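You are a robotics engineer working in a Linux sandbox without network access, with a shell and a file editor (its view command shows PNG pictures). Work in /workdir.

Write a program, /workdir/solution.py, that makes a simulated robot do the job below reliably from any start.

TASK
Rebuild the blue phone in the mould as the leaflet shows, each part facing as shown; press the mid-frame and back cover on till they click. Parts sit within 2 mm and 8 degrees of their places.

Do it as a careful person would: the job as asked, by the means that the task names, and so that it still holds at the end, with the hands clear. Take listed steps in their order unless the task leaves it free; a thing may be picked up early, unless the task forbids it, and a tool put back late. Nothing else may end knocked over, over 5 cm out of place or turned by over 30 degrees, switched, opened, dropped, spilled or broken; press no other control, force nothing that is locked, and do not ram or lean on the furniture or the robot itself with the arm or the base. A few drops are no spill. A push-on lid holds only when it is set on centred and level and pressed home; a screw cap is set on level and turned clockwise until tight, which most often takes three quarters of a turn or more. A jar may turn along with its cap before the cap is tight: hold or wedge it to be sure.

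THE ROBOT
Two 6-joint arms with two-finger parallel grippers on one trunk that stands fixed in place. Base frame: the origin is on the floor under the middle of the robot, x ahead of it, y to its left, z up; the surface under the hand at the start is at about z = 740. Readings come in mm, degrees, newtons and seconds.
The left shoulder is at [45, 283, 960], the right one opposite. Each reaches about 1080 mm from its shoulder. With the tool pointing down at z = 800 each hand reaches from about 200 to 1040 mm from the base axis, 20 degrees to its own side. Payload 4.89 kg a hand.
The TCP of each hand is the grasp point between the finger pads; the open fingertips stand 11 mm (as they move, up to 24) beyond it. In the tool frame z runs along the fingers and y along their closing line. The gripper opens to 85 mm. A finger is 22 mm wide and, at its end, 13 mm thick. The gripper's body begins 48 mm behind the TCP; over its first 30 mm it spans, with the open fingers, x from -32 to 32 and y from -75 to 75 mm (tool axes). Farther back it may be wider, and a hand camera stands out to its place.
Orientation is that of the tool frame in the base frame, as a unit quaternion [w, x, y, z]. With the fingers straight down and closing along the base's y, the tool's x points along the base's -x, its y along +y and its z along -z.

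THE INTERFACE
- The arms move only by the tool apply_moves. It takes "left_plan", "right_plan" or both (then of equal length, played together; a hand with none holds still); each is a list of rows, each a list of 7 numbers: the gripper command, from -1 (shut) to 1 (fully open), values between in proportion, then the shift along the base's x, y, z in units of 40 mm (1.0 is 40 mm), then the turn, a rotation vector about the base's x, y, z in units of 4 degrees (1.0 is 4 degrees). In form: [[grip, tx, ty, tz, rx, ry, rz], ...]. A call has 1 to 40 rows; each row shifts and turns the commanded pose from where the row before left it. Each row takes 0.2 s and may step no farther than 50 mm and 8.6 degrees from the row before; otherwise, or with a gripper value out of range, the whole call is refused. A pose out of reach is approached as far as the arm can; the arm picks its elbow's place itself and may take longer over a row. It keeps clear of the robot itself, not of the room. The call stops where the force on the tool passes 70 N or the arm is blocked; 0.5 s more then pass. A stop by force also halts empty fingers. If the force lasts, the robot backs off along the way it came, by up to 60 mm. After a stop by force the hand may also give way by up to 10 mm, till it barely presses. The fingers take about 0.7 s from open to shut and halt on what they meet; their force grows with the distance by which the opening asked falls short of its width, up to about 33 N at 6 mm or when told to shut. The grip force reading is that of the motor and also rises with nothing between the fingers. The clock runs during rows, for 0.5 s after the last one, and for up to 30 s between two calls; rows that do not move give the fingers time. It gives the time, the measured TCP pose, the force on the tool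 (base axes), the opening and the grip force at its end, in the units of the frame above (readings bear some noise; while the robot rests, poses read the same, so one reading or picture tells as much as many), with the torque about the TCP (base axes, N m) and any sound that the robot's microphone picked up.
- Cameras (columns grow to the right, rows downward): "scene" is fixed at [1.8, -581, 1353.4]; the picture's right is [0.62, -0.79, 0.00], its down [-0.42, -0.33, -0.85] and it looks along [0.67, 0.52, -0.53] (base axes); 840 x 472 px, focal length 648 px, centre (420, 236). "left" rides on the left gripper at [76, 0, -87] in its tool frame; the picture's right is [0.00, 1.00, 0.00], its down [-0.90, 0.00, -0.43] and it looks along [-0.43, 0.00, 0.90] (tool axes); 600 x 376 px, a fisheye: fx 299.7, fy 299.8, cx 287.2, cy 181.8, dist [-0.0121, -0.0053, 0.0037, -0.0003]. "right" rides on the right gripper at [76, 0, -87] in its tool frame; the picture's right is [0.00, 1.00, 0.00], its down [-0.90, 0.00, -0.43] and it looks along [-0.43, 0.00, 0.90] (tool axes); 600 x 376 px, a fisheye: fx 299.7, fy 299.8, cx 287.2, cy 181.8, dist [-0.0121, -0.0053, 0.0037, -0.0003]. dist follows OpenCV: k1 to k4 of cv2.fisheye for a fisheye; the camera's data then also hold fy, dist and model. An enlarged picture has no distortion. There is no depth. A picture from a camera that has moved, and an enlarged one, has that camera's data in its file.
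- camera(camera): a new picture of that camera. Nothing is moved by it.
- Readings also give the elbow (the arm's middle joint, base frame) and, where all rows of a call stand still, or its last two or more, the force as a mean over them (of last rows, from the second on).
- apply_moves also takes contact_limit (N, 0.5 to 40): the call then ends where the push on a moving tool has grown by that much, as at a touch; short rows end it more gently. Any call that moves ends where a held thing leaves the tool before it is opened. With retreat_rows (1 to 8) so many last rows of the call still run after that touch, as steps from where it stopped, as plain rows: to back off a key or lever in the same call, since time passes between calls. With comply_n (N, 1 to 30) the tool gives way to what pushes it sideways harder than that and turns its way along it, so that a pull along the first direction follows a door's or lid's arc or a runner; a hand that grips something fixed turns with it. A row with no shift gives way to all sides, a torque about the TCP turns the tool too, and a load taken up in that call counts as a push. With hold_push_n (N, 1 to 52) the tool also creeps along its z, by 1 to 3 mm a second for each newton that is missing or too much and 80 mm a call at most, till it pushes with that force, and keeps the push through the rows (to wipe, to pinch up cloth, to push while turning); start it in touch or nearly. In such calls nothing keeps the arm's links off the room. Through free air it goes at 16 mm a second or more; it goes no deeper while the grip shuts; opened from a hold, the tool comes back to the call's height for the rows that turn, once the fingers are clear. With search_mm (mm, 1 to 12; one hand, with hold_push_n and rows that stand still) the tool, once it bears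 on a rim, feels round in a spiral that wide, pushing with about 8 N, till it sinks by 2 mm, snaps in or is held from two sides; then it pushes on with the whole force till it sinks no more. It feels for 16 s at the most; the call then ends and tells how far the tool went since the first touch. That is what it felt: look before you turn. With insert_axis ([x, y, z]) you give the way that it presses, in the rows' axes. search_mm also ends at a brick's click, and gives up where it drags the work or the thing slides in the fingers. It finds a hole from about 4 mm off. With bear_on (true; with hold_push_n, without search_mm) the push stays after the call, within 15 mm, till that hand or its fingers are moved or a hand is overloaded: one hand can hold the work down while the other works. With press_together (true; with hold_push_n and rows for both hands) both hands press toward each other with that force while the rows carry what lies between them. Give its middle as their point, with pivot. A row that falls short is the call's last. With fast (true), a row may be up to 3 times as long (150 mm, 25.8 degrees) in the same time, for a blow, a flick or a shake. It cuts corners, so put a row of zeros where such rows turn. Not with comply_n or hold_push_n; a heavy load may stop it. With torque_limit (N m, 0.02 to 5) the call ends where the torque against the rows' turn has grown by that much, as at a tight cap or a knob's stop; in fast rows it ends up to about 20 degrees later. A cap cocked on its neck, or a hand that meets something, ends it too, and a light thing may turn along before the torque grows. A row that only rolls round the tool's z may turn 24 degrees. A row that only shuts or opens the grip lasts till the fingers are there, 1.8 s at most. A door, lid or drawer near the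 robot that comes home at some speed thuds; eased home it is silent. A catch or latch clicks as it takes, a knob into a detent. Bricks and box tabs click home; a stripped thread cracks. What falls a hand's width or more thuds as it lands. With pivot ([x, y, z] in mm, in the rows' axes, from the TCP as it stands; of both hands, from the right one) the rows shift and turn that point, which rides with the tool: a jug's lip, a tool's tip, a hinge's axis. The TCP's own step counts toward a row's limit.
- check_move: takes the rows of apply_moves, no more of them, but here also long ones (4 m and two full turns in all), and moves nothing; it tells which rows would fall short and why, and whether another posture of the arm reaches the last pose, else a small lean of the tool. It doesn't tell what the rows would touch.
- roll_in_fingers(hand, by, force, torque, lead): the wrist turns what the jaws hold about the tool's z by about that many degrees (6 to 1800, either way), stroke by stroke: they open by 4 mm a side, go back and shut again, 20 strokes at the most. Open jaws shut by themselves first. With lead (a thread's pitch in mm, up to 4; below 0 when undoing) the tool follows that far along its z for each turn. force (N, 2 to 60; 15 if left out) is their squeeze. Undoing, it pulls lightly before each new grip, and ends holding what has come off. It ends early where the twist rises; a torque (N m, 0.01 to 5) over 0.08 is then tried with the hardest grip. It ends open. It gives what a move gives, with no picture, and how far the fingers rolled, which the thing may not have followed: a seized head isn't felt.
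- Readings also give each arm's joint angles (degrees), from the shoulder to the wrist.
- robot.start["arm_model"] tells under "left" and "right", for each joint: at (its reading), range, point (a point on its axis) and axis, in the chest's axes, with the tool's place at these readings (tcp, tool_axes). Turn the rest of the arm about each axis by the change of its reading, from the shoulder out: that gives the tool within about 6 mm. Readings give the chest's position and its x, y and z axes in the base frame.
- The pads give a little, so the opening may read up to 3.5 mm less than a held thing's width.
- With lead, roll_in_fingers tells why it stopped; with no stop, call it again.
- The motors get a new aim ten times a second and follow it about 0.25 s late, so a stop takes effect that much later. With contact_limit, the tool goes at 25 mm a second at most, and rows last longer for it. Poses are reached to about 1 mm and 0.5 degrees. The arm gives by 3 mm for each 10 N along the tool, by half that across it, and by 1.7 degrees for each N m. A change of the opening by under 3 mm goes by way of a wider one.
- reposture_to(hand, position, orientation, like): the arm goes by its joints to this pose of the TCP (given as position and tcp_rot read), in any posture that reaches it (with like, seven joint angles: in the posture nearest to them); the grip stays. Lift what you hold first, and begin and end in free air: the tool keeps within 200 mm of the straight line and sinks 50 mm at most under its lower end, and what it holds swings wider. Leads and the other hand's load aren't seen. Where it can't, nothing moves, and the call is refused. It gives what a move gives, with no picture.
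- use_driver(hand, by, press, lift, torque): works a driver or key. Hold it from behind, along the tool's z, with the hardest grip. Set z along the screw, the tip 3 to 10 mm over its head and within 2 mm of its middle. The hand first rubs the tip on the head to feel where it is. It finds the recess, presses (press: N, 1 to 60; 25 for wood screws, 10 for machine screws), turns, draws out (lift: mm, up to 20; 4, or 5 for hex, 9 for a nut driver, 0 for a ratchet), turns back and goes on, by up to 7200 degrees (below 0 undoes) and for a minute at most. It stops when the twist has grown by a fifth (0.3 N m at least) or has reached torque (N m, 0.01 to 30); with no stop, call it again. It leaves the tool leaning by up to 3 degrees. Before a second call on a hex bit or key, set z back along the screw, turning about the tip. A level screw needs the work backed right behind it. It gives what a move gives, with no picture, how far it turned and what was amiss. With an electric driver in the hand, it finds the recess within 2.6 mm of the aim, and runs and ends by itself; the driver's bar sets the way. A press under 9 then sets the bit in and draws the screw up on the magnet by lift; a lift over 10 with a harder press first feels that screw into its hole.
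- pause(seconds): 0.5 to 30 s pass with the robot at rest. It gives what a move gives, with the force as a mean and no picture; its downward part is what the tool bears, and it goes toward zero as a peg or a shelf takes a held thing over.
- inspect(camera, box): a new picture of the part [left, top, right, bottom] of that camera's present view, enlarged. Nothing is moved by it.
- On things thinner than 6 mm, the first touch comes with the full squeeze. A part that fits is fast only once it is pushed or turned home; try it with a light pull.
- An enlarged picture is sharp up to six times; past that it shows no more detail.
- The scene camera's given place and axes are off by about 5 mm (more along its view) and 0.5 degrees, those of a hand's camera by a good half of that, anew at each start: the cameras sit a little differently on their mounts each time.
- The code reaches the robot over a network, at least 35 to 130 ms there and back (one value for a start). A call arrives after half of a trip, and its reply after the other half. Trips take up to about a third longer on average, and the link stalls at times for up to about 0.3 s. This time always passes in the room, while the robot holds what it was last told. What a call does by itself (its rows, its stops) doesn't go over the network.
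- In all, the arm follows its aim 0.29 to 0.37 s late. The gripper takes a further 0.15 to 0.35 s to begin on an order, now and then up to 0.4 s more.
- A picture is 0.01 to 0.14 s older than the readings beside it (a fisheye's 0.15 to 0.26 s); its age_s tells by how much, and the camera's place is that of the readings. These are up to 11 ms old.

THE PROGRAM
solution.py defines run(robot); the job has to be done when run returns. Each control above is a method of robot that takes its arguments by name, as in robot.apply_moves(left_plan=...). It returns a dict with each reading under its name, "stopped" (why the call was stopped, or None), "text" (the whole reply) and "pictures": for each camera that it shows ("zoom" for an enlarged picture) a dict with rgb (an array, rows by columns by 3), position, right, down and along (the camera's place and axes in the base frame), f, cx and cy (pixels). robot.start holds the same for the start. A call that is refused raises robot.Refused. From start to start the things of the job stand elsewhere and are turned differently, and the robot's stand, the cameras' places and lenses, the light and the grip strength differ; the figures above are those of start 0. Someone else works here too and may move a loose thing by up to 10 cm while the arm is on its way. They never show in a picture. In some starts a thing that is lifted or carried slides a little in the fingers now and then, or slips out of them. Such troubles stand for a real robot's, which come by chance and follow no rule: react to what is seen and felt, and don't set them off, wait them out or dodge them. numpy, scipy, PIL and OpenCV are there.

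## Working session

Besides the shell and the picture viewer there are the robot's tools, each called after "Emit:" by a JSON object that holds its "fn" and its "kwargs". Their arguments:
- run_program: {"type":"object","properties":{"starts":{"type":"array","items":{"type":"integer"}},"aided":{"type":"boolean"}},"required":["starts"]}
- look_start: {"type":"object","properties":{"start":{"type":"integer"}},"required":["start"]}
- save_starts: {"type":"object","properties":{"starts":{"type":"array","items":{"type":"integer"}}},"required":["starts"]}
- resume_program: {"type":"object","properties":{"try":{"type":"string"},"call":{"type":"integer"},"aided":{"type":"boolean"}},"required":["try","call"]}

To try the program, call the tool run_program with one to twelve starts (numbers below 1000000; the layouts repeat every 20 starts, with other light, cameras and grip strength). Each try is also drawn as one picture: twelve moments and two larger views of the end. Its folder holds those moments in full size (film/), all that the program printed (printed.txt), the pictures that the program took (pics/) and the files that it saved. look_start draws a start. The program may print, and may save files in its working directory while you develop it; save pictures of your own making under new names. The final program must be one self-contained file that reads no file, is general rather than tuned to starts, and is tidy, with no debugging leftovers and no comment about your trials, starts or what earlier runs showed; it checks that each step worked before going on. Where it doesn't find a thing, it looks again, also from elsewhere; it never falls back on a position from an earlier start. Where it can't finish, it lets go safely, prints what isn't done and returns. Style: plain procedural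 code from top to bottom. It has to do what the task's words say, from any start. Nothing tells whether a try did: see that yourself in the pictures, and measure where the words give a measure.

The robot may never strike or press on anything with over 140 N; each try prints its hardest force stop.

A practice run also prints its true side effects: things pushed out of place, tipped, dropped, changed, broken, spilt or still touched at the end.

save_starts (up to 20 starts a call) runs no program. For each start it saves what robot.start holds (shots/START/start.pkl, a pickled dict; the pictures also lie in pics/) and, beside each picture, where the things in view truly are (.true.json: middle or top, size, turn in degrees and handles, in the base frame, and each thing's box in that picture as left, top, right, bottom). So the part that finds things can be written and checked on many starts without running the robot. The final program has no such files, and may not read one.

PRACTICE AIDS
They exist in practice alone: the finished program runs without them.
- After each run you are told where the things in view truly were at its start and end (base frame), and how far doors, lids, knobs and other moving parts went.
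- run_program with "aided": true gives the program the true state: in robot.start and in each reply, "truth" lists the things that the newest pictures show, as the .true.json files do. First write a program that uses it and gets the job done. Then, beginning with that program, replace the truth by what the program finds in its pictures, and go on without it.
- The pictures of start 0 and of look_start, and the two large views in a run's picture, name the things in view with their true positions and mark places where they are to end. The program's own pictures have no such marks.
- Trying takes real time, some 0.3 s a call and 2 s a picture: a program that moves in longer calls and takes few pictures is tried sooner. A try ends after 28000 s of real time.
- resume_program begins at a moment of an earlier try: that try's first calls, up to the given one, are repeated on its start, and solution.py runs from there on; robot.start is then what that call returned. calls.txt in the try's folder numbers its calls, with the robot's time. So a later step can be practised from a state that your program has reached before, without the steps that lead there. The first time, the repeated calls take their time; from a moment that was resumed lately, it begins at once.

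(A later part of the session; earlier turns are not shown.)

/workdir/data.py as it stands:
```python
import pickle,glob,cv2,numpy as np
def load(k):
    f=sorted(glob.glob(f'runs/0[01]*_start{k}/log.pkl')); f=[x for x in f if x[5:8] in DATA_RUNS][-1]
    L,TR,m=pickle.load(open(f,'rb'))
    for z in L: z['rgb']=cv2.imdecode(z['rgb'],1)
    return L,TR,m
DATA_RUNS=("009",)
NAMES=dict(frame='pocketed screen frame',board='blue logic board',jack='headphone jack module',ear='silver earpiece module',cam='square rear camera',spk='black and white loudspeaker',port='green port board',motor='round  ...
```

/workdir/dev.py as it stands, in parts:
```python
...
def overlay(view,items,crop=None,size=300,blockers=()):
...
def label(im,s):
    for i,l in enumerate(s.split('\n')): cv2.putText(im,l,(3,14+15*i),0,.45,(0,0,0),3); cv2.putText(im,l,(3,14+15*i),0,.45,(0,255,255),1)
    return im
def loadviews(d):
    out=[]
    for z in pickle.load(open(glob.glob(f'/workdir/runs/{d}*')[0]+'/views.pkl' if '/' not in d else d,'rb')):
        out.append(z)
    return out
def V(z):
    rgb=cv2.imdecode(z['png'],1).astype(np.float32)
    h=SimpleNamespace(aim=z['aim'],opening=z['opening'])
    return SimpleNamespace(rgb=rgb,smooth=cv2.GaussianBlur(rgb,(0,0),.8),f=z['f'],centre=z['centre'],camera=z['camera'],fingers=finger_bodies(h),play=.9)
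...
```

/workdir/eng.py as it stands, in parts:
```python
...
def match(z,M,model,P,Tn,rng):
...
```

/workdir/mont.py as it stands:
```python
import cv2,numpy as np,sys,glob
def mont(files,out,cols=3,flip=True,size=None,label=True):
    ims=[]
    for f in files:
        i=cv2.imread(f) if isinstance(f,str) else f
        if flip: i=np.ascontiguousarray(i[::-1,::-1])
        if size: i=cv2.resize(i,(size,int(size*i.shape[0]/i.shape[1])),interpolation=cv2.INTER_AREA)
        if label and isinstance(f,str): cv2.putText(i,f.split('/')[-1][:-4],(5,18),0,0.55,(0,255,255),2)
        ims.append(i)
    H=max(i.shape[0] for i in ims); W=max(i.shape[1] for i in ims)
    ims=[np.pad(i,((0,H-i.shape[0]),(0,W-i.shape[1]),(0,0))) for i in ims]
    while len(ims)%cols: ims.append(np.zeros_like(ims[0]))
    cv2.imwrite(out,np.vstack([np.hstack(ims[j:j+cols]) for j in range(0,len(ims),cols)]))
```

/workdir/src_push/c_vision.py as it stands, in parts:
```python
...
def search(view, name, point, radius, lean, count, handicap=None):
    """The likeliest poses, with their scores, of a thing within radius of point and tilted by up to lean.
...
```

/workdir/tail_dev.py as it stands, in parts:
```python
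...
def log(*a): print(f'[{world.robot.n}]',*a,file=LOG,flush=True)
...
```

Emit:
{"fn": "run_program", "kwargs": {"starts": [41,42,43,44,45,46,47,49,50,51,54,58], "aided": true}}

```text
start 41: the program ran to its end; ended at 1678 s after 626 calls; force stops 0; side effects: none; picture: runs/043_start41/film.png
truly, at the start (base frame, mm): pocketed screen frame middle [403.0, 238.0, 754.0], turned -79.0 degrees; blue logic board middle [617.0, -191.0, 742.0], turned -41.0 degrees; headphone jack module middle [425.0, 173.0, 744.0], turned 15.0 degrees; silver earpiece module middle [542.0, 32.0, 742.0], turned -163.0 degrees; square rear camera middle [648.0, 78.0, 743.0], turned 15.0 degrees; black and white loudspeaker middle [408.0, -34.0, 745.0], turned 121.0 degrees; green port board middle [367.0, -82.0, 742.0], turned 154.0 degrees; round vibration motor middle [468.0, 143.0, 751.0], turned -139.0 degrees; yellow-banded battery middle [581.0, 92.0, 750.0], turned 126.0 degrees; small mid-frame middle [403.0, 407.0, 745.0], turned 135.0 degrees; blue back cover middle [542.0, 301.0, 753.0], turned 1.0 degrees; wiring chart middle [774.0, 740.0, 873.0], turned -90.0 degrees; orange narrow plug middle [427.0, 518.0, 743.0], turned -90.0 degrees; orange wide plug middle [427.0, 582.0, 744.0], turned -90.0 degrees; leaflet middle [786.0, 100.0, 873.0], turned -90.0 degrees; white narrow plug middle [427.0, 648.0, 743.0], turned -90.0 degrees
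truly, at the end (base frame, mm): pocketed screen frame middle [490.0, 100.0, 759.0], turned -90.0 degrees; blue logic board middle [518.0, 100.0, 761.0], turned -90.0 degrees; headphone jack module middle [540.0, 121.0, 761.0], turned -91.0 degrees; silver earpiece module middle [542.0, 100.0, 761.0], turned 90.0 degrees; square rear camera middle [540.0, 82.0, 762.0], turned -90.0 degrees; black and white loudspeaker middle [443.0, 118.0, 761.0], turned 91.0 degrees; round vibration motor middle [439.0, 81.0, 761.0], turned -105.0 degrees; yellow-banded battery middle [478.0, 101.0, 761.0], turned -90.0 degrees; small mid-frame middle [490.0, 100.0, 762.0], turned -90.0 degrees; blue back cover middle [490.0, 101.0, 764.0], turned -90.0 degrees; orange wide plug middle [427.0, 582.0, 744.0], turned -90.0 degrees; mailer back wall middle [431.0, -655.0, 741.0], turned to -0.0 degrees (shut 90.0, open 0.0); mailer left back ear middle [429.0, -540.0, 741.0], turned to 0.0 degrees (shut 90.0, open 0.0); white narrow plug middle [427.0, 648.0, 743.0], turned -90.0 degrees; mailer left lid wing middle [515.0, -552.0, 741.0], turned to 0.0 degrees (shut 90.0, open 0.0); mailer lid middle [514.0, -655.0, 741.0], turned to -0.0 degrees (shut 90.0, open 0.0)
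truly, parts that move: mailer back wall turns from 90 (shut) to 0 (open) degrees: -0 at the start, -0 to -0 on the way, -0 at the end; mailer left back ear turns from 90 (shut) to 0 (open) degrees: 0 at the start, 0 to 0 on the way, 0 at the end; mailer left lid wing turns from 90 (shut) to 0 (open) degrees: 0 at the start, 0 to 0 on the way, 0 at the end; mailer lid turns from 90 (shut) to 0 (open) degrees: -0 at the start, -0 to -0 on the way, -0 at the end
The phone is rebuilt.
calls 626 views 223 cpu 628 MB 286

start 42: the program ran to its end; ended at 2665 s after 887 calls; force stops 0; side effects: none; picture: runs/043_start42/film.png
truly, at the start (base frame, mm): pocketed screen frame middle [473.0, 130.0, 751.0], turned -53.0 degrees; blue logic board middle [630.0, 1.0, 751.0], turned -21.0 degrees; headphone jack module middle [674.0, 154.0, 745.0], turned 63.0 degrees; silver earpiece module middle [752.0, -70.0, 742.0], turned 159.0 degrees; square rear camera middle [741.0, -177.0, 743.0], turned -38.0 degrees; black and white loudspeaker middle [729.0, -115.0, 742.0], turned 142.0 degrees; green port board middle [734.0, 86.0, 742.0], turned -10.0 degrees; round vibration motor middle [647.0, -181.0, 745.0], turned -40.0 degrees; yellow-banded battery middle [603.0, 294.0, 745.0], turned 148.0 degrees; small mid-frame middle [464.0, 327.0, 745.0], turned -93.0 degrees; blue back cover middle [737.0, 227.0, 750.0], turned 178.0 degrees; orange narrow plug middle [527.0, 468.0, 743.0], turned -90.0 degrees; orange wide plug middle [527.0, 532.0, 744.0], turned -90.0 degrees; orange test lead middle [421.0, 500.0, 742.0]; label middle [471.0, -390.0, 815.0], turned -90.0 degrees; leaflet middle [888.0, 52.0, 873.0], turned -89.0 degrees
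truly, at the end (base frame, mm): pocketed screen frame middle [590.0, 50.0, 759.0], turned -90.0 degrees; blue logic board middle [618.0, 49.0, 761.0], turned -90.0 degrees; headphone jack module middle [639.0, 69.0, 761.0], turned -90.0 degrees; silver earpiece module middle [642.0, 50.0, 761.0], turned -90.0 degrees; square rear camera middle [640.0, 31.0, 762.0], turned -90.0 degrees; black and white loudspeaker middle [543.0, 67.0, 761.0], turned -90.0 degrees; green port board middle [543.0, 48.0, 761.0], turned -90.0 degrees; yellow-banded battery middle [578.0, 49.0, 761.0], turned -90.0 degrees; small mid-frame middle [590.0, 50.0, 762.0], turned -90.0 degrees; blue back cover middle [590.0, 50.0, 763.0], turned -90.0 degrees; mailer left outer wall middle [445.0, -582.0, 741.0], turned to -0.0 degrees (shut 90.0, open 0.0); mailer left wall top middle [445.0, -550.0, 741.0], turned to 0.0 degrees (shut 90.0, open 0.0); label middle [471.0, -390.0, 815.0], turned -90.0 degrees; white narrow plug middle [527.0, 598.0, 743.0], turned -90.0 degrees; mailer left back ear middle [529.0, -590.0, 741.0], turned to 0.0 degrees (shut 90.0, open 0.0); mailer left inner wall middle [445.0, -518.0, 741.0], turned to 0.0 degrees (shut 90.0, open 0.0)
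truly, parts that move: mailer left outer wall turns from 90 (shut) to 0 (open) degrees: -0 at the start, -0 to -0 on the way, -0 at the end; mailer left wall top turns from 90 (shut) to 0 (open) degrees: 0 at the start, 0 to 0 on the way, 0 at the end; mailer left back ear turns from 90 (shut) to 0 (open) degrees: 0 at the start, 0 to 0 on the way, 0 at the end; mailer left inner wall turns from 90 (shut) to 0 (open) degrees: 0 at the start, 0 to 0 on the way, 0 at the end
The phone is rebuilt.
calls 887 views 302 cpu 1911 MB 318

start 43: the program ran to its end; ended at 1525 s after 558 calls; force stops 0; side effects: none; picture: runs/043_start43/film.png
truly, at the start (base frame, mm): pocketed screen frame middle [488.0, 279.0, 749.0], turned 57.0 degrees; blue logic board middle [408.0, 33.0, 742.0], turned 14.0 degrees; headphone jack module middle [393.0, -186.0, 742.0], turned 12.0 degrees; silver earpiece module middle [652.0, -306.0, 742.0], turned 88.0 degrees; square rear camera middle [723.0, -42.0, 743.0], turned -129.0 degrees; black and white loudspeaker middle [722.0, 2.0, 742.0], turned -27.0 degrees; green port board middle [705.0, -208.0, 742.0], turned 99.0 degrees; round vibration motor middle [418.0, -157.0, 742.0], turned 83.0 degrees; yellow-banded battery middle [676.0, 241.0, 745.0], turned -131.0 degrees; small mid-frame middle [658.0, -2.0, 743.0], turned 0.0 degrees; blue back cover middle [566.0, 102.0, 754.0], turned 19.0 degrees; label middle [421.0, -440.0, 815.0], turned -90.0 degrees; label feeder middle [461.0, -440.0, 777.0], turned -90.0 degrees; orange narrow plug middle [477.0, 418.0, 743.0], turned -90.0 degrees; orange wide plug middle [477.0, 482.0, 744.0], turned -90.0 degrees; leaflet middle [846.0, 23.0, 873.0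], turned -91.0 degrees
truly, at the end (base frame, mm): pocketed screen frame middle [540.0, 0.0, 759.0], turned -90.0 degrees; blue logic board middle [567.0, 1.0, 761.0], turned -90.0 degrees; headphone jack module middle [589.0, 21.0, 761.0], turned -90.0 degrees; silver earpiece module middle [592.0, 0.0, 761.0], turned -90.0 degrees; square rear camera middle [590.0, -18.0, 762.0], turned -90.0 degrees; black and white loudspeaker middle [493.0, 18.0, 761.0], turned -90.0 degrees; green port board middle [493.0, -2.0, 761.0], turned -90.0 degrees; round vibration motor middle [489.0, -20.0, 761.0], turned 104.0 degrees; yellow-banded battery middle [528.0, 0.0, 761.0], turned -90.0 degrees; small mid-frame middle [540.0, 0.0, 762.0], turned -90.0 degrees; blue back cover middle [540.0, 0.0, 763.0], turned -90.0 degrees; label middle [421.0, -440.0, 815.0], turned -90.0 degrees; mailer left back ear middle [479.0, -640.0, 741.0], turned to 0.0 degrees (shut 90.0, open 0.0); mailer left wall top middle [395.0, -600.0, 741.0], turned to 0.0 degrees (shut 90.0, open 0.0); white narrow plug middle [477.0, 548.0, 743.0], turned -90.0 degrees; mailer left outer wall middle [395.0, -632.0, 741.0], turned to -0.0 degrees (shut 90.0, open 0.0)
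truly, parts that move: mailer left back ear turns from 90 (shut) to 0 (open) degrees: 0 at the start, 0 to 0 on the way, 0 at the end; mailer left wall top turns from 90 (shut) to 0 (open) degrees: 0 at the start, 0 to 0 on the way, 0 at the end; mailer left inner wall turns from 90 (shut) to 0 (open) degrees: 0 at the start, 0 to 0 on the way, 0 at the end; mailer left outer wall turns from 90 (shut) to 0 (open) degrees: -0 at the start, -0 to -0 on the way, -0 at the end
The phone is rebuilt.
calls 558 views 203 cpu 568 MB 280

start 44: the program ran to its end; ended at 1490 s after 577 calls; force stops 0; side effects: none; picture: runs/043_start44/film.png
truly, at the start (base frame, mm): pocketed screen frame middle [399.0, -92.0, 743.0], turned -14.0 degrees; blue logic board middle [423.0, -275.0, 742.0], turned 153.0 degrees; headphone jack module middle [618.0, -223.0, 745.0], turned 114.0 degrees; silver earpiece module middle [405.0, -210.0, 742.0], turned -153.0 degrees; square rear camera middle [517.0, -164.0, 746.0], turned -65.0 degrees; black and white loudspeaker middle [710.0, -177.0, 742.0], turned 117.0 degrees; green port board middle [417.0, 33.0, 742.0], turned -141.0 degrees; round vibration motor middle [556.0, -197.0, 745.0], turned -1.0 degrees; yellow-banded battery middle [652.0, 173.0, 753.0], turned -109.0 degrees; small mid-frame middle [494.0, 225.0, 753.0], turned 101.0 degrees; blue back cover middle [635.0, -88.0, 750.0], turned 68.0 degrees; label middle [421.0, -440.0, 815.0], turned -90.0 degrees; label feeder middle [461.0, -440.0, 777.0], turned -90.0 degrees; orange narrow plug middle [477.0, 418.0, 743.0], turned -90.0 degrees; mailer left inner wall middle [395.0, -568.0, 741.0], turned to 0.0 degrees (shut 90.0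, open 0.0); leaflet middle [841.0, -13.0, 873.0], turned -91.0 degrees
truly, at the end (base frame, mm): pocketed screen frame middle [540.0, 0.0, 759.0], turned -90.0 degrees; blue logic board middle [568.0, 0.0, 761.0], turned -90.0 degrees; headphone jack module middle [589.0, 20.0, 761.0], turned -90.0 degrees; silver earpiece module middle [591.0, 0.0, 761.0], turned -90.0 degrees; square rear camera middle [589.0, -19.0, 762.0], turned -90.0 degrees; black and white loudspeaker middle [492.0, 17.0, 761.0], turned 90.0 degrees; green port board middle [492.0, -2.0, 761.0], turned -89.0 degrees; round vibration motor middle [489.0, -20.0, 761.0], turned 13.0 degrees; yellow-banded battery middle [528.0, 0.0, 761.0], turned -90.0 degrees; small mid-frame middle [540.0, 0.0, 762.0], turned -90.0 degrees; blue back cover middle [540.0, 0.0, 763.0], turned -90.0 degrees; label middle [421.0, -440.0, 815.0], turned -90.0 degrees; white narrow plug middle [477.0, 548.0, 743.0], turned -90.0 degrees; mailer left back ear middle [479.0, -640.0, 741.0], turned to 0.0 degrees (shut 90.0, open 0.0); mailer left wall top middle [395.0, -600.0, 741.0], turned to 0.0 degrees (shut 90.0, open 0.0); mailer left inner wall middle [395.0, -568.0, 741.0], turned to 0.0 degrees (shut 90.0, open 0.0)
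truly, parts that move: mailer left inner wall turns from 90 (shut) to 0 (open) degrees: 0 at the start, 0 to 0 on the way, 0 at the end; mailer left back ear turns from 90 (shut) to 0 (open) degrees: 0 at the start, 0 to 0 on the way, 0 at the end; mailer left wall top turns from 90 (shut) to 0 (open) degrees: 0 at the start, 0 to 0 on the way, 0 at the end; mailer left outer wall turns from 90 (shut) to 0 (open) degrees: -0 at the start, -0 to -0 on the way, -0 at the end
The phone is rebuilt.
calls 577 views 215 cpu 583 MB 279

start 45: the program ran to its end; ended at 2371 s after 751 calls; force stops 0; side effects: none; picture: runs/043_start45/film.png
truly, at the start (base frame, mm): pocketed screen frame middle [443.0, 103.0, 749.0], turned -57.0 degrees; blue logic board middle [398.0, 3.0, 742.0], turned -8.0 degrees; headphone jack module middle [567.0, 19.0, 751.0], turned 122.0 degrees; silver earpiece module middle [689.0, -60.0, 742.0], turned -57.0 degrees; square rear camera middle [540.0, -87.0, 746.0], turned -86.0 degrees; black and white loudspeaker middle [505.0, -92.0, 745.0], turned -147.0 degrees; green port board middle [627.0, -61.0, 745.0], turned 110.0 degrees; round vibration motor middle [655.0, 7.0, 742.0], turned 76.0 degrees; yellow-banded battery middle [676.0, 326.0, 744.0], turned 75.0 degrees; small mid-frame middle [422.0, 239.0, 750.0], turned -99.0 degrees; blue back cover middle [614.0, 147.0, 752.0], turned -158.0 degrees; label feeder middle [461.0, -390.0, 777.0], turned -90.0 degrees; label middle [421.0, -390.0, 815.0], turned -90.0 degrees; leaflet middle [830.0, 38.0, 873.0], turned -93.0 degrees; orange narrow plug middle [477.0, 468.0, 743.0], turned -90.0 degrees; orange wide plug middle [477.0, 532.0, 744.0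], turned -90.0 degrees
truly, at the end (base frame, mm): pocketed screen frame middle [540.0, 50.0, 759.0], turned -90.0 degrees; blue logic board middle [568.0, 49.0, 761.0], turned -90.0 degrees; headphone jack module middle [590.0, 70.0, 761.0], turned -91.0 degrees; silver earpiece module middle [592.0, 50.0, 761.0], turned 89.0 degrees; square rear camera middle [591.0, 31.0, 762.0], turned -90.0 degrees; black and white loudspeaker middle [493.0, 67.0, 761.0], turned -90.0 degrees; green port board middle [493.0, 47.0, 761.0], turned -90.0 degrees; yellow-banded battery middle [528.0, 50.0, 761.0], turned -90.0 degrees; small mid-frame middle [540.0, 50.0, 762.0], turned -90.0 degrees; blue back cover middle [540.0, 50.0, 763.0], turned -90.0 degrees; white narrow plug middle [477.0, 598.0, 743.0], turned -90.0 degrees; mailer left back ear middle [479.0, -590.0, 741.0], turned to 0.0 degrees (shut 90.0, open 0.0); mailer left outer wall middle [395.0, -582.0, 741.0], turned to -0.0 degrees (shut 90.0, open 0.0); orange wide plug middle [477.0, 532.0, 744.0], turned -90.0 degrees; label middle [421.0, -390.0, 815.0], turned -90.0 degrees; mailer left wall top middle [395.0, -550.0, 741.0], turned to 0.0 degrees (shut 90.0, open 0.0)
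truly, parts that move: mailer left back ear turns from 90 (shut) to 0 (open) degrees: 0 at the start, 0 to 0 on the way, 0 at the end; mailer left outer wall turns from 90 (shut) to 0 (open) degrees: -0 at the start, -0 to -0 on the way, -0 at the end; mailer left wall top turns from 90 (shut) to 0 (open) degrees: 0 at the start, 0 to 0 on the way, 0 at the end; mailer left inner wall turns from 90 (shut) to 0 (open) degrees: 0 at the start, 0 to 0 on the way, 0 at the end
The phone is rebuilt.
calls 751 views 258 cpu 1620 MB 298

start 46: the program ran to its end; ended at 1873 s after 685 calls; force stops 0; side effects: none; picture: runs/043_start46/film.png
truly, at the start (base frame, mm): pocketed screen frame middle [698.0, -17.0, 748.0], turned -177.0 degrees; blue logic board middle [580.0, -76.0, 744.0], turned -24.0 degrees; headphone jack module middle [463.0, -293.0, 742.0], turned 47.0 degrees; silver earpiece module middle [591.0, -196.0, 745.0], turned 81.0 degrees; square rear camera middle [679.0, -213.0, 746.0], turned -116.0 degrees; black and white loudspeaker middle [458.0, -57.0, 742.0], turned 5.0 degrees; green port board middle [690.0, -308.0, 742.0], turned -29.0 degrees; round vibration motor middle [592.0, -141.0, 745.0], turned 52.0 degrees; yellow-banded battery middle [712.0, 87.0, 752.0], turned 74.0 degrees; small mid-frame middle [482.0, 214.0, 749.0], turned 10.0 degrees; blue back cover middle [481.0, 102.0, 750.0], turned -93.0 degrees; label middle [471.0, -440.0, 815.0], turned -90.0 degrees; label feeder middle [511.0, -440.0, 777.0], turned -90.0 degrees; leaflet middle [862.0, -69.0, 873.0], turned -92.0 degrees; orange narrow plug middle [527.0, 418.0, 743.0], turned -90.0 degrees; mailer left inner wall middle [445.0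, -568.0, 741.0], turned to 0.0 degrees (shut 90.0, open 0.0)
truly, at the end (base frame, mm): pocketed screen frame middle [590.0, 0.0, 759.0], turned -90.0 degrees; blue logic board middle [617.0, 1.0, 761.0], turned -90.0 degrees; headphone jack module middle [639.0, 21.0, 761.0], turned -89.0 degrees; silver earpiece module middle [641.0, 0.0, 761.0], turned 90.0 degrees; square rear camera middle [640.0, -19.0, 762.0], turned -90.0 degrees; black and white loudspeaker middle [543.0, 18.0, 761.0], turned 90.0 degrees; green port board middle [542.0, -2.0, 761.0], turned -90.0 degrees; round vibration motor middle [539.0, -19.0, 761.0], turned 75.0 degrees; yellow-banded battery middle [577.0, 1.0, 761.0], turned -90.0 degrees; small mid-frame middle [590.0, 0.0, 762.0], turned -90.0 degrees; blue back cover middle [590.0, 0.0, 763.0], turned -90.0 degrees; label middle [471.0, -440.0, 815.0], turned -90.0 degrees; mailer left wall top middle [445.0, -600.0, 741.0], turned to 0.0 degrees (shut 90.0, open 0.0); mailer left inner wall middle [445.0, -568.0, 741.0], turned to 0.0 degrees (shut 90.0, open 0.0); mailer left outer wall middle [445.0, -632.0, 741.0], turned to -0.0 degrees (shut 90.0, open 0.0); mailer left back ear middle [529.0, -640.0, 741.0], turned to 0.0 degrees (shut 90.0, open 0.0)
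truly, parts that move: mailer left inner wall turns from 90 (shut) to 0 (open) degrees: 0 at the start, 0 to 0 on the way, 0 at the end; mailer left wall top turns from 90 (shut) to 0 (open) degrees: 0 at the start, 0 to 0 on the way, 0 at the end; mailer left outer wall turns from 90 (shut) to 0 (open) degrees: -0 at the start, -0 to -0 on the way, -0 at the end; mailer left back ear turns from 90 (shut) to 0 (open) degrees: 0 at the start, 0 to 0 on the way, 0 at the end
The phone is rebuilt.
calls 685 views 253 cpu 813 MB 287

start 47: the program ran to its end; ended at 2350 s after 802 calls; force stops 0; side effects: none; picture: runs/043_start47/film.png
truly, at the start (base frame, mm): pocketed screen frame middle [381.0, 196.0, 753.0], turned -47.0 degrees; blue logic board middle [334.0, 95.0, 742.0], turned -23.0 degrees; headphone jack module middle [349.0, 15.0, 742.0], turned 37.0 degrees; silver earpiece module middle [637.0, -29.0, 742.0], turned -125.0 degrees; square rear camera middle [372.0, 93.0, 743.0], turned 45.0 degrees; black and white loudspeaker middle [637.0, -159.0, 742.0], turned -128.0 degrees; green port board middle [439.0, -73.0, 745.0], turned -134.0 degrees; round vibration motor middle [503.0, 134.0, 751.0], turned -142.0 degrees; yellow-banded battery middle [601.0, 307.0, 750.0], turned 103.0 degrees; small mid-frame middle [442.0, 341.0, 752.0], turned -56.0 degrees; blue back cover middle [609.0, 129.0, 749.0], turned 29.0 degrees; orange narrow plug middle [427.0, 518.0, 743.0], turned -90.0 degrees; leaflet middle [786.0, 100.0, 873.0], turned -90.0 degrees; orange wide plug middle [427.0, 582.0, 744.0], turned -90.0 degrees; label middle [371.0, -340.0, 815.0], turned -90.0 degrees; label feeder middle [411.0, -340.0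, 777.0], turned -90.0 degrees
truly, at the end (base frame, mm): pocketed screen frame middle [490.0, 100.0, 759.0], turned -90.0 degrees; blue logic board middle [517.0, 99.0, 761.0], turned -90.0 degrees; headphone jack module middle [539.0, 120.0, 763.0], turned -84.0 degrees; silver earpiece module middle [541.0, 100.0, 761.0], turned -90.0 degrees; square rear camera middle [539.0, 81.0, 762.0], turned -90.0 degrees; black and white loudspeaker middle [442.0, 117.0, 761.0], turned 90.0 degrees; green port board middle [442.0, 97.0, 761.0], turned -90.0 degrees; round vibration motor middle [439.0, 80.0, 761.0], turned 135.0 degrees; yellow-banded battery middle [477.0, 99.0, 761.0], turned -90.0 degrees; small mid-frame middle [479.0, 152.0, 754.0], turned -90.0 degrees; blue back cover middle [367.0, -82.0, 746.0], turned 1.0 degrees; orange wide plug middle [427.0, 582.0, 744.0], turned -90.0 degrees; white narrow plug middle [427.0, 648.0, 743.0], turned -90.0 degrees; mailer back wall middle [431.0, -655.0, 741.0], turned to -0.0 degrees (shut 90.0, open 0.0); mailer left back ear middle [429.0, -540.0, 741.0], turned to 0.0 degrees (shut 90.0, open 0.0); orange narrow plug middle [427.0, 518.0, 743.0], turned -90.0 degrees
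truly, parts that move: mailer back wall turns from 90 (shut) to 0 (open) degrees: -0 at the start, -0 to -0 on the way, -0 at the end; mailer left back ear turns from 90 (shut) to 0 (open) degrees: 0 at the start, 0 to 0 on the way, 0 at the end; mailer left lid wing turns from 90 (shut) to 0 (open) degrees: 0 at the start, 0 to 0 on the way, 0 at the end; mailer lid turns from 90 (shut) to 0 (open) degrees: -0 at the start, -0 to -0 on the way, -0 at the end
Stopped: the mid-frame could not be put aside. Not done: mid-frame, back cover
calls 802 views 265 cpu 1267 MB 308

start 49: the program ran to its end; ended at 1520 s after 570 calls; force stops 0; side effects: none; picture: runs/043_start49/film.png
truly, at the start (base frame, mm): pocketed screen frame middle [405.0, 313.0, 743.0], turned -113.0 degrees; blue logic board middle [487.0, -169.0, 752.0], turned 36.0 degrees; headphone jack module middle [633.0, -189.0, 742.0], turned 0.0 degrees; silver earpiece module middle [401.0, -281.0, 742.0], turned 113.0 degrees; square rear camera middle [588.0, -156.0, 746.0], turned -43.0 degrees; black and white loudspeaker middle [645.0, -14.0, 742.0], turned -50.0 degrees; green port board middle [350.0, -194.0, 742.0], turned 126.0 degrees; round vibration motor middle [545.0, -140.0, 745.0], turned -45.0 degrees; yellow-banded battery middle [600.0, 78.0, 749.0], turned 178.0 degrees; small mid-frame middle [343.0, 99.0, 745.0], turned -173.0 degrees; blue back cover middle [468.0, 107.0, 753.0], turned -74.0 degrees; leaflet middle [774.0, -76.0, 873.0], turned -91.0 degrees; label feeder middle [411.0, -440.0, 777.0], turned -90.0 degrees; label middle [371.0, -440.0, 815.0], turned -90.0 degrees; orange narrow plug middle [427.0, 418.0, 743.0], turned -90.0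 degrees; orange wide plug middle [427.0, 482.0, 744.0], turned -90.0 degrees
truly, at the end (base frame, mm): pocketed screen frame middle [490.0, 0.0, 759.0], turned -90.0 degrees; blue logic board middle [517.0, -1.0, 761.0], turned -90.0 degrees; headphone jack module middle [539.0, 20.0, 761.0], turned -90.0 degrees; silver earpiece module middle [541.0, 0.0, 761.0], turned -90.0 degrees; square rear camera middle [539.0, -19.0, 762.0], turned -90.0 degrees; black and white loudspeaker middle [442.0, 17.0, 761.0], turned 90.0 degrees; green port board middle [442.0, -3.0, 761.0], turned -90.0 degrees; round vibration motor middle [439.0, -20.0, 761.0], turned 46.0 degrees; yellow-banded battery middle [477.0, -1.0, 761.0], turned -90.0 degrees; small mid-frame middle [490.0, 0.0, 762.0], turned -90.0 degrees; blue back cover middle [490.0, 0.0, 763.0], turned -90.0 degrees; label middle [371.0, -440.0, 815.0], turned -90.0 degrees; mailer left back ear middle [429.0, -640.0, 741.0], turned to 0.0 degrees (shut 90.0, open 0.0); white narrow plug middle [427.0, 548.0, 743.0], turned -90.0 degrees; label feeder middle [411.0, -440.0, 777.0], turned -90.0 degrees; mailer left lid wing middle [515.0, -652.0, 741.0], turned to 0.0 degrees (shut 90.0, open 0.0)
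truly, parts that move: mailer left back ear turns from 90 (shut) to 0 (open) degrees: 0 at the start, 0 to 0 on the way, 0 at the end; mailer left lid wing turns from 90 (shut) to 0 (open) degrees: 0 at the start, 0 to 0 on the way, 0 at the end; mailer left wall top turns from 90 (shut) to 0 (open) degrees: 0 at the start, 0 to 0 on the way, 0 at the end; mailer left inner wall turns from 90 (shut) to 0 (open) degrees: 0 at the start, 0 to 0 on the way, 0 at the end
The phone is rebuilt.
calls 570 views 207 cpu 582 MB 281

start 50: the program ran to its end; ended at 1838 s after 641 calls; force stops 0; side effects: none; picture: runs/043_start50/film.png
truly, at the start (base frame, mm): pocketed screen frame middle [503.0, -38.0, 750.0], turned 90.0 degrees; blue logic board middle [672.0, -117.0, 742.0], turned -32.0 degrees; headphone jack module middle [459.0, -154.0, 742.0], turned 65.0 degrees; silver earpiece module middle [668.0, -60.0, 742.0], turned -57.0 degrees; square rear camera middle [524.0, -161.0, 743.0], turned 44.0 degrees; black and white loudspeaker middle [680.0, -208.0, 742.0], turned -16.0 degrees; green port board middle [558.0, 44.0, 745.0], turned 72.0 degrees; round vibration motor middle [588.0, -41.0, 742.0], turned -29.0 degrees; yellow-banded battery middle [401.0, 132.0, 748.0], turned -19.0 degrees; small mid-frame middle [520.0, 175.0, 745.0], turned 89.0 degrees; blue back cover middle [662.0, 114.0, 752.0], turned -166.0 degrees; leaflet middle [831.0, -160.0, 873.0], turned -91.0 degrees; orange narrow plug middle [477.0, 318.0, 743.0], turned -90.0 degrees; label middle [421.0, -540.0, 815.0], turned -90.0 degrees; label feeder middle [461.0, -540.0, 777.0], turned -90.0 degrees; orange wide plug middle [477.0, 382.0,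 744.0], turned -90.0 degrees
truly, at the end (base frame, mm): pocketed screen frame middle [540.0, -100.0, 759.0], turned -90.0 degrees; blue logic board middle [567.0, -100.0, 761.0], turned -90.0 degrees; headphone jack module middle [589.0, -80.0, 761.0], turned -90.0 degrees; silver earpiece module middle [591.0, -100.0, 761.0], turned 91.0 degrees; square rear camera middle [590.0, -119.0, 762.0], turned -90.0 degrees; black and white loudspeaker middle [493.0, -83.0, 761.0], turned 90.0 degrees; green port board middle [492.0, -103.0, 761.0], turned -90.0 degrees; yellow-banded battery middle [527.0, -100.0, 761.0], turned -90.0 degrees; small mid-frame middle [540.0, -100.0, 762.0], turned -90.0 degrees; blue back cover middle [540.0, -100.0, 763.0], turned -90.0 degrees; label middle [421.0, -540.0, 815.0], turned -90.0 degrees; label feeder middle [461.0, -540.0, 777.0], turned -90.0 degrees; mailer left inner wall middle [395.0, -668.0, 741.0], turned to 0.0 degrees (shut 90.0, open 0.0); mailer left wall top middle [395.0, -700.0, 741.0], turned to 0.0 degrees (shut 90.0, open 0.0); mailer left outer wall middle [395.0, -732.0, 741.0], turned to -0.0 degrees (shut 90.0, open 0.0); mailer left back ear middle [479.0, -740.0, 741.0], turned to 0.0 degrees (shut 90.0, open 0.0)
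truly, parts that move: mailer left inner wall turns from 90 (shut) to 0 (open) degrees: 0 at the start, 0 to 0 on the way, 0 at the end; mailer left wall top turns from 90 (shut) to 0 (open) degrees: 0 at the start, 0 to 0 on the way, 0 at the end; mailer left back ear turns from 90 (shut) to 0 (open) degrees: 0 at the start, 0 to 0 on the way, 0 at the end; mailer left outer wall turns from 90 (shut) to 0 (open) degrees: -0 at the start, -0 to -0 on the way, -0 at the end
The phone is rebuilt.
calls 641 views 231 cpu 852 MB 290

start 51: the program ran to its end; ended at 1533 s after 580 calls; force stops 0; side effects: none; picture: runs/043_start51/film.png
truly, at the start (base frame, mm): pocketed screen frame middle [672.0, -68.0, 743.0], turned 174.0 degrees; blue logic board middle [397.0, -157.0, 742.0], turned 130.0 degrees; headphone jack module middle [524.0, -190.0, 745.0], turned -38.0 degrees; silver earpiece module middle [465.0, -335.0, 742.0], turned 166.0 degrees; square rear camera middle [680.0, -160.0, 743.0], turned -91.0 degrees; black and white loudspeaker middle [426.0, -10.0, 742.0], turned -106.0 degrees; green port board middle [461.0, 71.0, 745.0], turned -82.0 degrees; round vibration motor middle [410.0, -253.0, 742.0], turned 65.0 degrees; yellow-banded battery middle [685.0, 217.0, 744.0], turned 158.0 degrees; small mid-frame middle [453.0, 224.0, 745.0], turned -90.0 degrees; blue back cover middle [579.0, 64.0, 748.0], turned -175.0 degrees; orange narrow plug middle [477.0, 368.0, 743.0], turned -90.0 degrees; label middle [421.0, -490.0, 815.0], turned -90.0 degrees; orange wide plug middle [477.0, 432.0, 744.0], turned -90.0 degrees; orange test lead middle [371.0, 400.0, 742.0]; label feeder middle [461.0, -490.0, 777.0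], turned -90.0 degrees
truly, at the end (base frame, mm): pocketed screen frame middle [540.0, -50.0, 759.0], turned -90.0 degrees; blue logic board middle [568.0, -50.0, 761.0], turned -90.0 degrees; headphone jack module middle [590.0, -29.0, 761.0], turned -88.0 degrees; silver earpiece module middle [592.0, -50.0, 761.0], turned -89.0 degrees; square rear camera middle [590.0, -69.0, 762.0], turned -90.0 degrees; black and white loudspeaker middle [493.0, -33.0, 761.0], turned -90.0 degrees; green port board middle [493.0, -53.0, 761.0], turned -90.0 degrees; round vibration motor middle [489.0, -71.0, 761.0], turned 79.0 degrees; yellow-banded battery middle [528.0, -50.0, 761.0], turned -90.0 degrees; small mid-frame middle [540.0, -50.0, 762.0], turned -90.0 degrees; blue back cover middle [540.0, -50.0, 763.0], turned -90.0 degrees; label middle [421.0, -490.0, 815.0], turned -90.0 degrees; label feeder middle [461.0, -490.0, 777.0], turned -90.0 degrees; mailer left inner wall middle [395.0, -618.0, 741.0], turned to 0.0 degrees (shut 90.0, open 0.0); mailer left wall top middle [395.0, -650.0, 741.0], turned to 0.0 degrees (shut 90.0, open 0.0); white narrow plug middle [477.0, 498.0, 743.0], turned -90.0 degrees
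truly, parts that move: mailer left inner wall turns from 90 (shut) to 0 (open) degrees: 0 at the start, 0 to 0 on the way, 0 at the end; mailer left wall top turns from 90 (shut) to 0 (open) degrees: 0 at the start, 0 to 0 on the way, 0 at the end; mailer left back ear turns from 90 (shut) to 0 (open) degrees: 0 at the start, 0 to 0 on the way, 0 at the end
The phone is rebuilt.
calls 580 views 212 cpu 571 MB 283

start 54: the program ran to its end; ended at 2506 s after 879 calls; force stops 0; side effects: none; picture: runs/043_start54/film.png
truly, at the start (base frame, mm): pocketed screen frame middle [374.0, 16.0, 749.0], turned -46.0 degrees; blue logic board middle [423.0, -333.0, 742.0], turned 25.0 degrees; headphone jack module middle [598.0, -288.0, 745.0], turned -39.0 degrees; silver earpiece module middle [558.0, -106.0, 742.0], turned 173.0 degrees; square rear camera middle [472.0, -202.0, 746.0], turned -8.0 degrees; black and white loudspeaker middle [626.0, -57.0, 742.0], turned 179.0 degrees; green port board middle [358.0, -61.0, 742.0], turned -99.0 degrees; yellow-banded battery middle [510.0, -129.0, 748.0], turned -54.0 degrees; small mid-frame middle [418.0, 246.0, 745.0], turned -69.0 degrees; blue back cover middle [571.0, 99.0, 751.0], turned -80.0 degrees; leaflet middle [776.0, 0.0, 873.0], turned -91.0 degrees; label middle [371.0, -490.0, 815.0], turned -90.0 degrees; label feeder middle [411.0, -490.0, 777.0], turned -90.0 degrees; mailer left lid wing middle [515.0, -702.0, 741.0], turned to 0.0 degrees (shut 90.0, open 0.0); mailer left back ear middle [429.0, -690.0, 741.0], turned to 0.0 degrees (shut 90.0, open 0.0); mailer left inner wall middle [345.0, -618.0, 741.0], turned to 0.0 degrees (shut 90.0, open 0.0)
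truly, at the end (base frame, mm): pocketed screen frame middle [490.0, -50.0, 759.0], turned -90.0 degrees; blue logic board middle [517.0, -50.0, 761.0], turned -90.0 degrees; headphone jack module middle [539.0, -30.0, 761.0], turned -92.0 degrees; silver earpiece module middle [541.0, -50.0, 761.0], turned 90.0 degrees; square rear camera middle [539.0, -69.0, 762.0], turned -90.0 degrees; black and white loudspeaker middle [443.0, -33.0, 761.0], turned -90.0 degrees; green port board middle [442.0, -53.0, 761.0], turned -90.0 degrees; yellow-banded battery middle [477.0, -50.0, 761.0], turned -90.0 degrees; small mid-frame middle [490.0, -50.0, 762.0], turned -90.0 degrees; blue back cover middle [490.0, -50.0, 763.0], turned -90.0 degrees; label middle [371.0, -490.0, 815.0], turned -90.0 degrees; label feeder middle [411.0, -490.0, 777.0], turned -90.0 degrees; white narrow plug middle [427.0, 498.0, 743.0], turned -90.0 degrees; mailer left back ear middle [429.0, -690.0, 741.0], turned to 0.0 degrees (shut 90.0, open 0.0); mailer left inner wall middle [345.0, -618.0, 741.0], turned to 0.0 degrees (shut 90.0, open 0.0); mailer left lid wing middle [515.0, -702.0, 741.0], turned to 0.0 degrees (shut 90.0, open 0.0)
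truly, parts that move: mailer left lid wing turns from 90 (shut) to 0 (open) degrees: 0 at the start, 0 to 0 on the way, 0 at the end; mailer left back ear turns from 90 (shut) to 0 (open) degrees: 0 at the start, 0 to 0 on the way, 0 at the end; mailer left inner wall turns from 90 (shut) to 0 (open) degrees: 0 at the start, 0 to 0 on the way, 0 at the end; mailer left wall top turns from 90 (shut) to 0 (open) degrees: 0 at the start, 0 to 0 on the way, 0 at the end
The phone is rebuilt.
calls 879 views 311 cpu 1508 MB 307

start 58: the program ran to its end; ended at 2465 s after 901 calls; force stops 0; side effects: none; picture: runs/043_start58/film.png
truly, at the start (base frame, mm): pocketed screen frame middle [370.0, 86.0, 751.0], turned -131.0 degrees; blue logic board middle [506.0, -141.0, 745.0], turned 123.0 degrees; headphone jack module middle [498.0, -295.0, 742.0], turned -144.0 degrees; silver earpiece module middle [474.0, 110.0, 745.0], turned 158.0 degrees; square rear camera middle [642.0, 39.0, 743.0], turned 11.0 degrees; black and white loudspeaker middle [370.0, -104.0, 742.0], turned -37.0 degrees; green port board middle [617.0, -110.0, 742.0], turned -158.0 degrees; round vibration motor middle [404.0, -134.0, 745.0], turned 53.0 degrees; yellow-banded battery middle [551.0, 315.0, 742.0], turned 63.0 degrees; small mid-frame middle [394.0, 305.0, 743.0], turned -95.0 degrees; blue back cover middle [582.0, 171.0, 752.0], turned 146.0 degrees; leaflet middle [786.0, -48.0, 873.0], turned -86.0 degrees; wiring chart middle [774.0, 640.0, 873.0], turned -90.0 degrees; orange narrow plug middle [427.0, 418.0, 743.0], turned -90.0 degrees; label feeder middle [411.0, -440.0, 777.0], turned -90.0 degrees; label middle [371.0, -440.0,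 815.0], turned -90.0 degrees
truly, at the end (base frame, mm): pocketed screen frame middle [490.0, 0.0, 759.0], turned -90.0 degrees; blue logic board middle [518.0, -1.0, 761.0], turned -90.0 degrees; silver earpiece module middle [541.0, 0.0, 761.0], turned -90.0 degrees; square rear camera middle [540.0, -19.0, 762.0], turned -91.0 degrees; black and white loudspeaker middle [443.0, 17.0, 761.0], turned -90.0 degrees; green port board middle [443.0, -3.0, 761.0], turned -90.0 degrees; round vibration motor middle [439.0, -20.0, 761.0], turned 63.0 degrees; yellow-banded battery middle [478.0, 0.0, 761.0], turned -90.0 degrees; small mid-frame middle [490.0, 0.0, 762.0], turned -90.0 degrees; blue back cover middle [490.0, 0.0, 763.0], turned -90.0 degrees; label middle [371.0, -440.0, 815.0], turned -90.0 degrees; white narrow plug middle [427.0, 548.0, 743.0], turned -90.0 degrees; mailer left back ear middle [429.0, -640.0, 741.0], turned to 0.0 degrees (shut 90.0, open 0.0); label feeder middle [411.0, -440.0, 777.0], turned -90.0 degrees; mailer left lid wing middle [515.0, -652.0, 741.0], turned to 0.0 degrees (shut 90.0, open 0.0); mailer left wall top middle [345.0, -600.0, 741.0], turned to 0.0 degrees (shut 90.0, open 0.0)
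truly, parts that move: mailer left back ear turns from 90 (shut) to 0 (open) degrees: 0 at the start, 0 to 0 on the way, 0 at the end; mailer left lid wing turns from 90 (shut) to 0 (open) degrees: 0 at the start, 0 to 0 on the way, 0 at the end; mailer left wall top turns from 90 (shut) to 0 (open) degrees: 0 at the start, 0 to 0 on the way, 0 at the end; mailer left inner wall turns from 90 (shut) to 0 (open) degrees: 0 at the start, 0 to 0 on the way, 0 at the end
The phone is rebuilt.
calls 901 views 328 cpu 1150 MB 311
```

```bash
cd /workdir; cat > drops.py <<'E'
import re,glob,sys
for d in sorted(glob.glob(f'/workdir/runs/{sys.argv[1]}_*')):
    L=open(d+'/log.txt').read().split('\n'); out=[]
    for i,l in enumerate(L):
        m=re.match(r'\[(\d+)\] ######## DROP (.*) (\d+)$',l)
        if m:
            n=m[2]; steps=0; f=''
            for k in L[i+1:]:
                if not f and f'] find {n}' in k: f=re.search(r'tilt ([\d.]+)',k)[1]
                if '==== move_part' in k:
                    nm=re.search(r'move_part (.*) (True|False)',k)[1]
                    if nm!=n and steps and False: break
                    order=['screen frame','logic board','camera','earpiece','jack','motor','port board','speaker','battery','mid-frame','back cover']
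                    if order.index(nm)>order.index(n): break
                    steps+=1
            out.append(f'{n[:6]}@{m[1]} t{f} n{steps}')
    print(d[-7:],' | '.join(out))
E
python drops.py 043
```

```text
start41 screen@165 t3.8 n1 | jack@319 t0.0 n1 | mid-fr@498 t20.7 n2 | back c@566 t9.0 n2
start42 screen@134 t22.7 n14 | batter@541 t16.4 n1 | mid-fr@590 t24.7 n12 | back c@832 t12.9 n2
start43 screen@132 t9.4 n1 | batter@364 t17.5 n1 | mid-fr@439 t19.7 n2 | back c@516 t11.5 n1
start44 screen@131 t1.5 n1 | port b@347 t0.0 n1 | mid-fr@441 t12.9 n2 | back c@514 t14.7 n2
start45 screen@189 t20.4 n4 | logic @266 t0.4 n1 | batter@478 t17.8 n1 | mid-fr@525 t16.9 n3 | back c@612 t10.1 n9
start46 screen@144 t20.4 n3 | logic @220 t11.1 n1 | camera@273 t0.0 n1 | motor@370 t0.0 n1 | batter@483 t1.5 n1 | mid-fr@539 t21.7 n3 | back c@620 t23.9 n2
start47 screen@151 t20.8 n3 | logic @242 t23.0 n1 | batter@483 t23.5 n1 | mid-fr@530 t24.6 n20
start49 screen@115 t6.4 n1 | jack@277 t0.0 n1 | batter@398 t0.8 n1 | mid-fr@443 t5.7 n2 | back c@516 t14.9 n2
start50 screen@148 t15.6 n1 | jack@287 t0.0 n2 | mid-fr@507 t20.0 n2 | back c@585 t21.6 n2
start51 screen@115 t17.9 n1 | logic @169 t25.7 n4 | speake@358 t0.0 n1 | batter@410 t3.6 n1 | mid-fr@455 t8.2 n2 | back c@525 t21.0 n2
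start54 screen@131 t10.4 n1 | logic @187 t21.0 n1 | jack@376 t0.0 n1 | speake@479 t0.5 n3 | batter@562 t6.1 n2 | mid-fr@625 t24.8 n11 | back c@800 t1.8 n3
start58 screen@144 t8.0 n2 | logic @204 t7.1 n1 | jack@307 t0.0 n1 | batter@428 t17.6 n1 | mid-fr@504 t24.8 n15 | back c@836 t23.3 n2
```

```bash
cd /workdir; cat > brief.py <<'E'
import re,sys
d,a,b=sys.argv[1],int(sys.argv[2]),int(sys.argv[3]); line=''
for l in open(f'/workdir/runs/{d}/log.txt'):
    m=re.match(r'\[(\d+)\] (.*)',l)
    if not m or not a<=int(m[1])<=b: continue
    t=m[2]
    if t.startswith('find'):
        print(line); line=f'{m[1]} '+re.search(r'\(\[(.*)\)',t)[1].replace('.0','') if '([' in t else t
    elif t.startswith('choose_grasp'):
        v=dict(re.findall(r'(\w+) (-?[\d.]+)',t)); line+=' | G '+(' '.join(f'{k[:2]}{float(v[k]):g}' for k in('pitch','roll','slide','bite','cost','lean')) if 'cost' in v else 'None')
    elif t.startswith('choose_drag'):
        n=re.findall(r'-?\d+\.\d*',t); line+=' | D '+(f'c{n[0]} ({float(n[1]):.0f},{float(n[2]):.0f})' if n else 'None')
    elif t.startswith('drag_part'): line+=' DRAG'
    elif t.startswith('approach'): line+=' app'+t[9]
    elif t.startswith('pick'): line+=' pick '+('None' if 'None' in t else 'T' if 'True' in t else 'F')+' '+' '.join(f'{float(x):.1f}' for x in t.split()[-3:])
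    elif t.startswith(('lay_down','misplaced','bring_to','press','choose_nudge')): line+=' '+t.split()[0]+(t[9:] if t.startswith('mis') else '')
print(line)
E
python brief.py 043_start47 530 810; echo; python brief.py 043_start42 590 790; echo;  python brief.py 043_start58 504 800
```

```text
 bring_to_seat
538 483, 150, 754], -90, 25 | G None | D c50.2 (18,0) DRAG
549 485, 148, 754], -90, 25 | G None | D c47.4 (-18,-0) DRAG
560 481, 148, 755], -89, 25 | G pi0 ro-12 sl66 bi1.5 co37.1 le13 appT pick F 46.6 47.1 0.1
576 482, 152, 754], -91, 24 | G None | D c52.1 (-18,-0) DRAG
587 479, 151, 754], -90, 23 | G None | D c48.2 (-5,3) DRAG
598 479, 151, 754], -90, 23 | G pi0 ro-16 sl66 bi1.9 co35.9 le7 appT pick None 60.4 60.7 0.1
612 480, 152, 754], -90, 23 | G None | D c54.7 (18,0) DRAG
623 482, 151, 754], -90, 23 | G None | D c55.4 (-18,-0) DRAG
634 478, 151, 754], -90, 23 | G pi0 ro16 sl-66 bi1.4 co40.3 le7 appT pick None 60.4 59.9 0.1
648 479, 152, 754], -90, 23 | G None | D c58.5 (-18,-0) DRAG
659 476, 151, 754], -90, 23 | G pi0 ro-16 sl66 bi1.4 co41 le7 appT pick F 49.2 48.2 0.6
675 478, 152, 754], -90, 23 | G pi0 ro-16 sl66 bi2.4 co35 le7 appT pick None 60.4 60.8 0.0
689 479, 152, 754], -90, 23 | G pi0 ro16 sl-66 bi1.9 co38.2 le7 appT pick None 60.4 60.4 0.0
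703 480, 152, 754], -90, 23 | G pi0 ro-8 sl60 bi1.1 co38.1 le15 appT pick None 61.3 61.6 0.0
717 481, 152, 754], -90, 23 | G None | D c66.0 (-18,-0) DRAG
728 478, 151, 754], -90, 23 | G pi0 ro16 sl-66 bi1.9 co45.6 le6 appT pick None 60.4 60.2 0.0
742 479, 152, 754], -90, 23 | G pi0 ro-12 sl66 bi1.5 co44.4 le11 appT pick None 61.0 61.2 0.0
756 480, 152, 754], -90, 23 | G None | D c68.9 (-18,-0) DRAG
767 476, 151, 754], -90, 23 | G pi0 ro-16 sl66 bi1.9 co42.7 le7 appT pick F 46.0 46.0 2.0
784 478, 152, 754], -90, 23 | G pi0 ro12 sl-66 bi1 co49.7 le11 appT pick F 46.6 46.2 1.5
801 479, 152, 754], -90, 23

 bring_to_seat
598 580, 97, 755], -87, 25 | G None | D c50.5 (-18,-0) DRAG
609 578, 95, 755], -87, 25 | G pi0 ro-12 sl66 bi1 co40.5 le13 appT pick None 61.0 62.0 0.0
623 579, 99, 754], -88, 25 | G None | D c48.4 (-10,-6) DRAG
634 578, 99, 754], -88, 25 | G None | D c51.3 (-10,5) DRAG
645 577, 99, 754], -88, 25 | G pi0 ro-16 sl66 bi1.4 co38.4 le8 appT pick F 52.4 51.6 0.0
660 577, 99, 754], -89, 25 | G pi0 ro-16 sl66 bi1.4 co40.3 le8 appT pick F 46.0 49.0 0.2 lay_down
713 577, 102, 754], -90, 23 | G pi0 ro-16 sl66 bi1.4 co40.1 le7 appT pick F 52.4 52.6 0.8
728 578, 102, 754], -90, 23 | G pi0 ro-16 sl66 bi2.9 co27.7 le7 appT pick F 52.4 52.3 0.0
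743 578, 102, 754], -90, 23 | G pi0 ro-16 sl66 bi2.9 co27.7 le7 appT pick F 52.4 52.3 0.4
758 578, 102, 754], -90, 23 | G pi0 ro-16 sl66 bi1.4 co38 le7 appT pick F 52.4 52.6 1.4
773 578, 103, 755], -90, 19 | G pi0 ro-12 sl66 bi3 co28.5 le8 appT pick T 53.0 55.7 5.9 lay_down

 bring_to_seat
512 478, 47, 755], -87, 25 | G None | D c52.9 (-18,0) DRAG
523 477, 45, 755], -87, 25 | G pi0 ro-16 sl66 bi1.4 co39.7 le9 appT pick F 46.0 45.3 0.0
539 478, 49, 754], -88, 25 | G None | D c53.7 (13,-0) DRAG
550 481, 49, 754], -88, 25 | G None | D c54.5 (-18,0) DRAG
561 475, 49, 754], -88, 25 | G pi0 ro-16 sl66 bi0.9 co41.1 le9 appT pick F 52.4 56.0 0.0 lay_down
612 475, 50, 754], -90, 25 | G pi0 ro-16 sl66 bi0.9 co41.2 le8 appT pick F 49.2 48.3 0.0
628 475, 50, 754], -91, 25 | G pi0 ro-16 sl63 bi0.9 co40 le8 appT pick F 49.2 48.6 0.1
644 475, 50, 754], -92, 24 | G pi0 ro-16 sl63 bi0.9 co40 le8 appT pick F 49.2 64.0 0.0 lay_down
697 475, 51, 754], -91, 24 | G pi0 ro-16 sl66 bi1.4 co37.7 le8 appT pick F 52.4 52.8 0.0
712 475, 50, 754], -92, 24 | G pi0 ro-16 sl63 bi0.9 co39.9 le8 appT pick F 52.4 52.7 0.7
727 475, 51, 754], -92, 24 | G pi0 ro-16 sl66 bi0.9 co41.1 le8 appT pick F 49.2 49.6 0.8
743 476, 52, 754], -90, 23 | G pi0 ro-16 sl63 bi1.4 co38.4 le7 appT pick F 52.4 52.5 0.1
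758 476, 52, 754], -90, 23 | G pi0 ro-16 sl66 bi1.4 co37.5 le7 appT pick F 52.4 53.0 0.9
773 477, 53, 755], -90, 19 | G pi0 ro-12 sl66 bi1.5 co36.3 le7 appT pick T 53.0 55.6 4.7 lay_down
791 479, 306, 743], -90, 0 misplaced [] | G pi0 ro0 sl0 bi4.7 co3.3 le0 appT
```

```bash
cd /workdir; python - <<'E'
from dev import *
ims=[]
for d,c in (('043_start47',530),('043_start42',590),('043_start58',504),('043_start54',625),('043_start42',134),('043_start45',612)):
    L=loadviews(d); i=[k for k,z in enumerate(L) if z['call']>c and z['by']=='view_from'][0]
    for k in (i,i+1):
        z=L[k]; ims.append(label(np.ascontiguousarray(overlay(V(z),[],crop=0,size=380)[::-1,::-1]),f'{d[-2:]} {k}'))
mont(ims,'v/a.png',4,flip=False)
E
```

```text
(no output)
```

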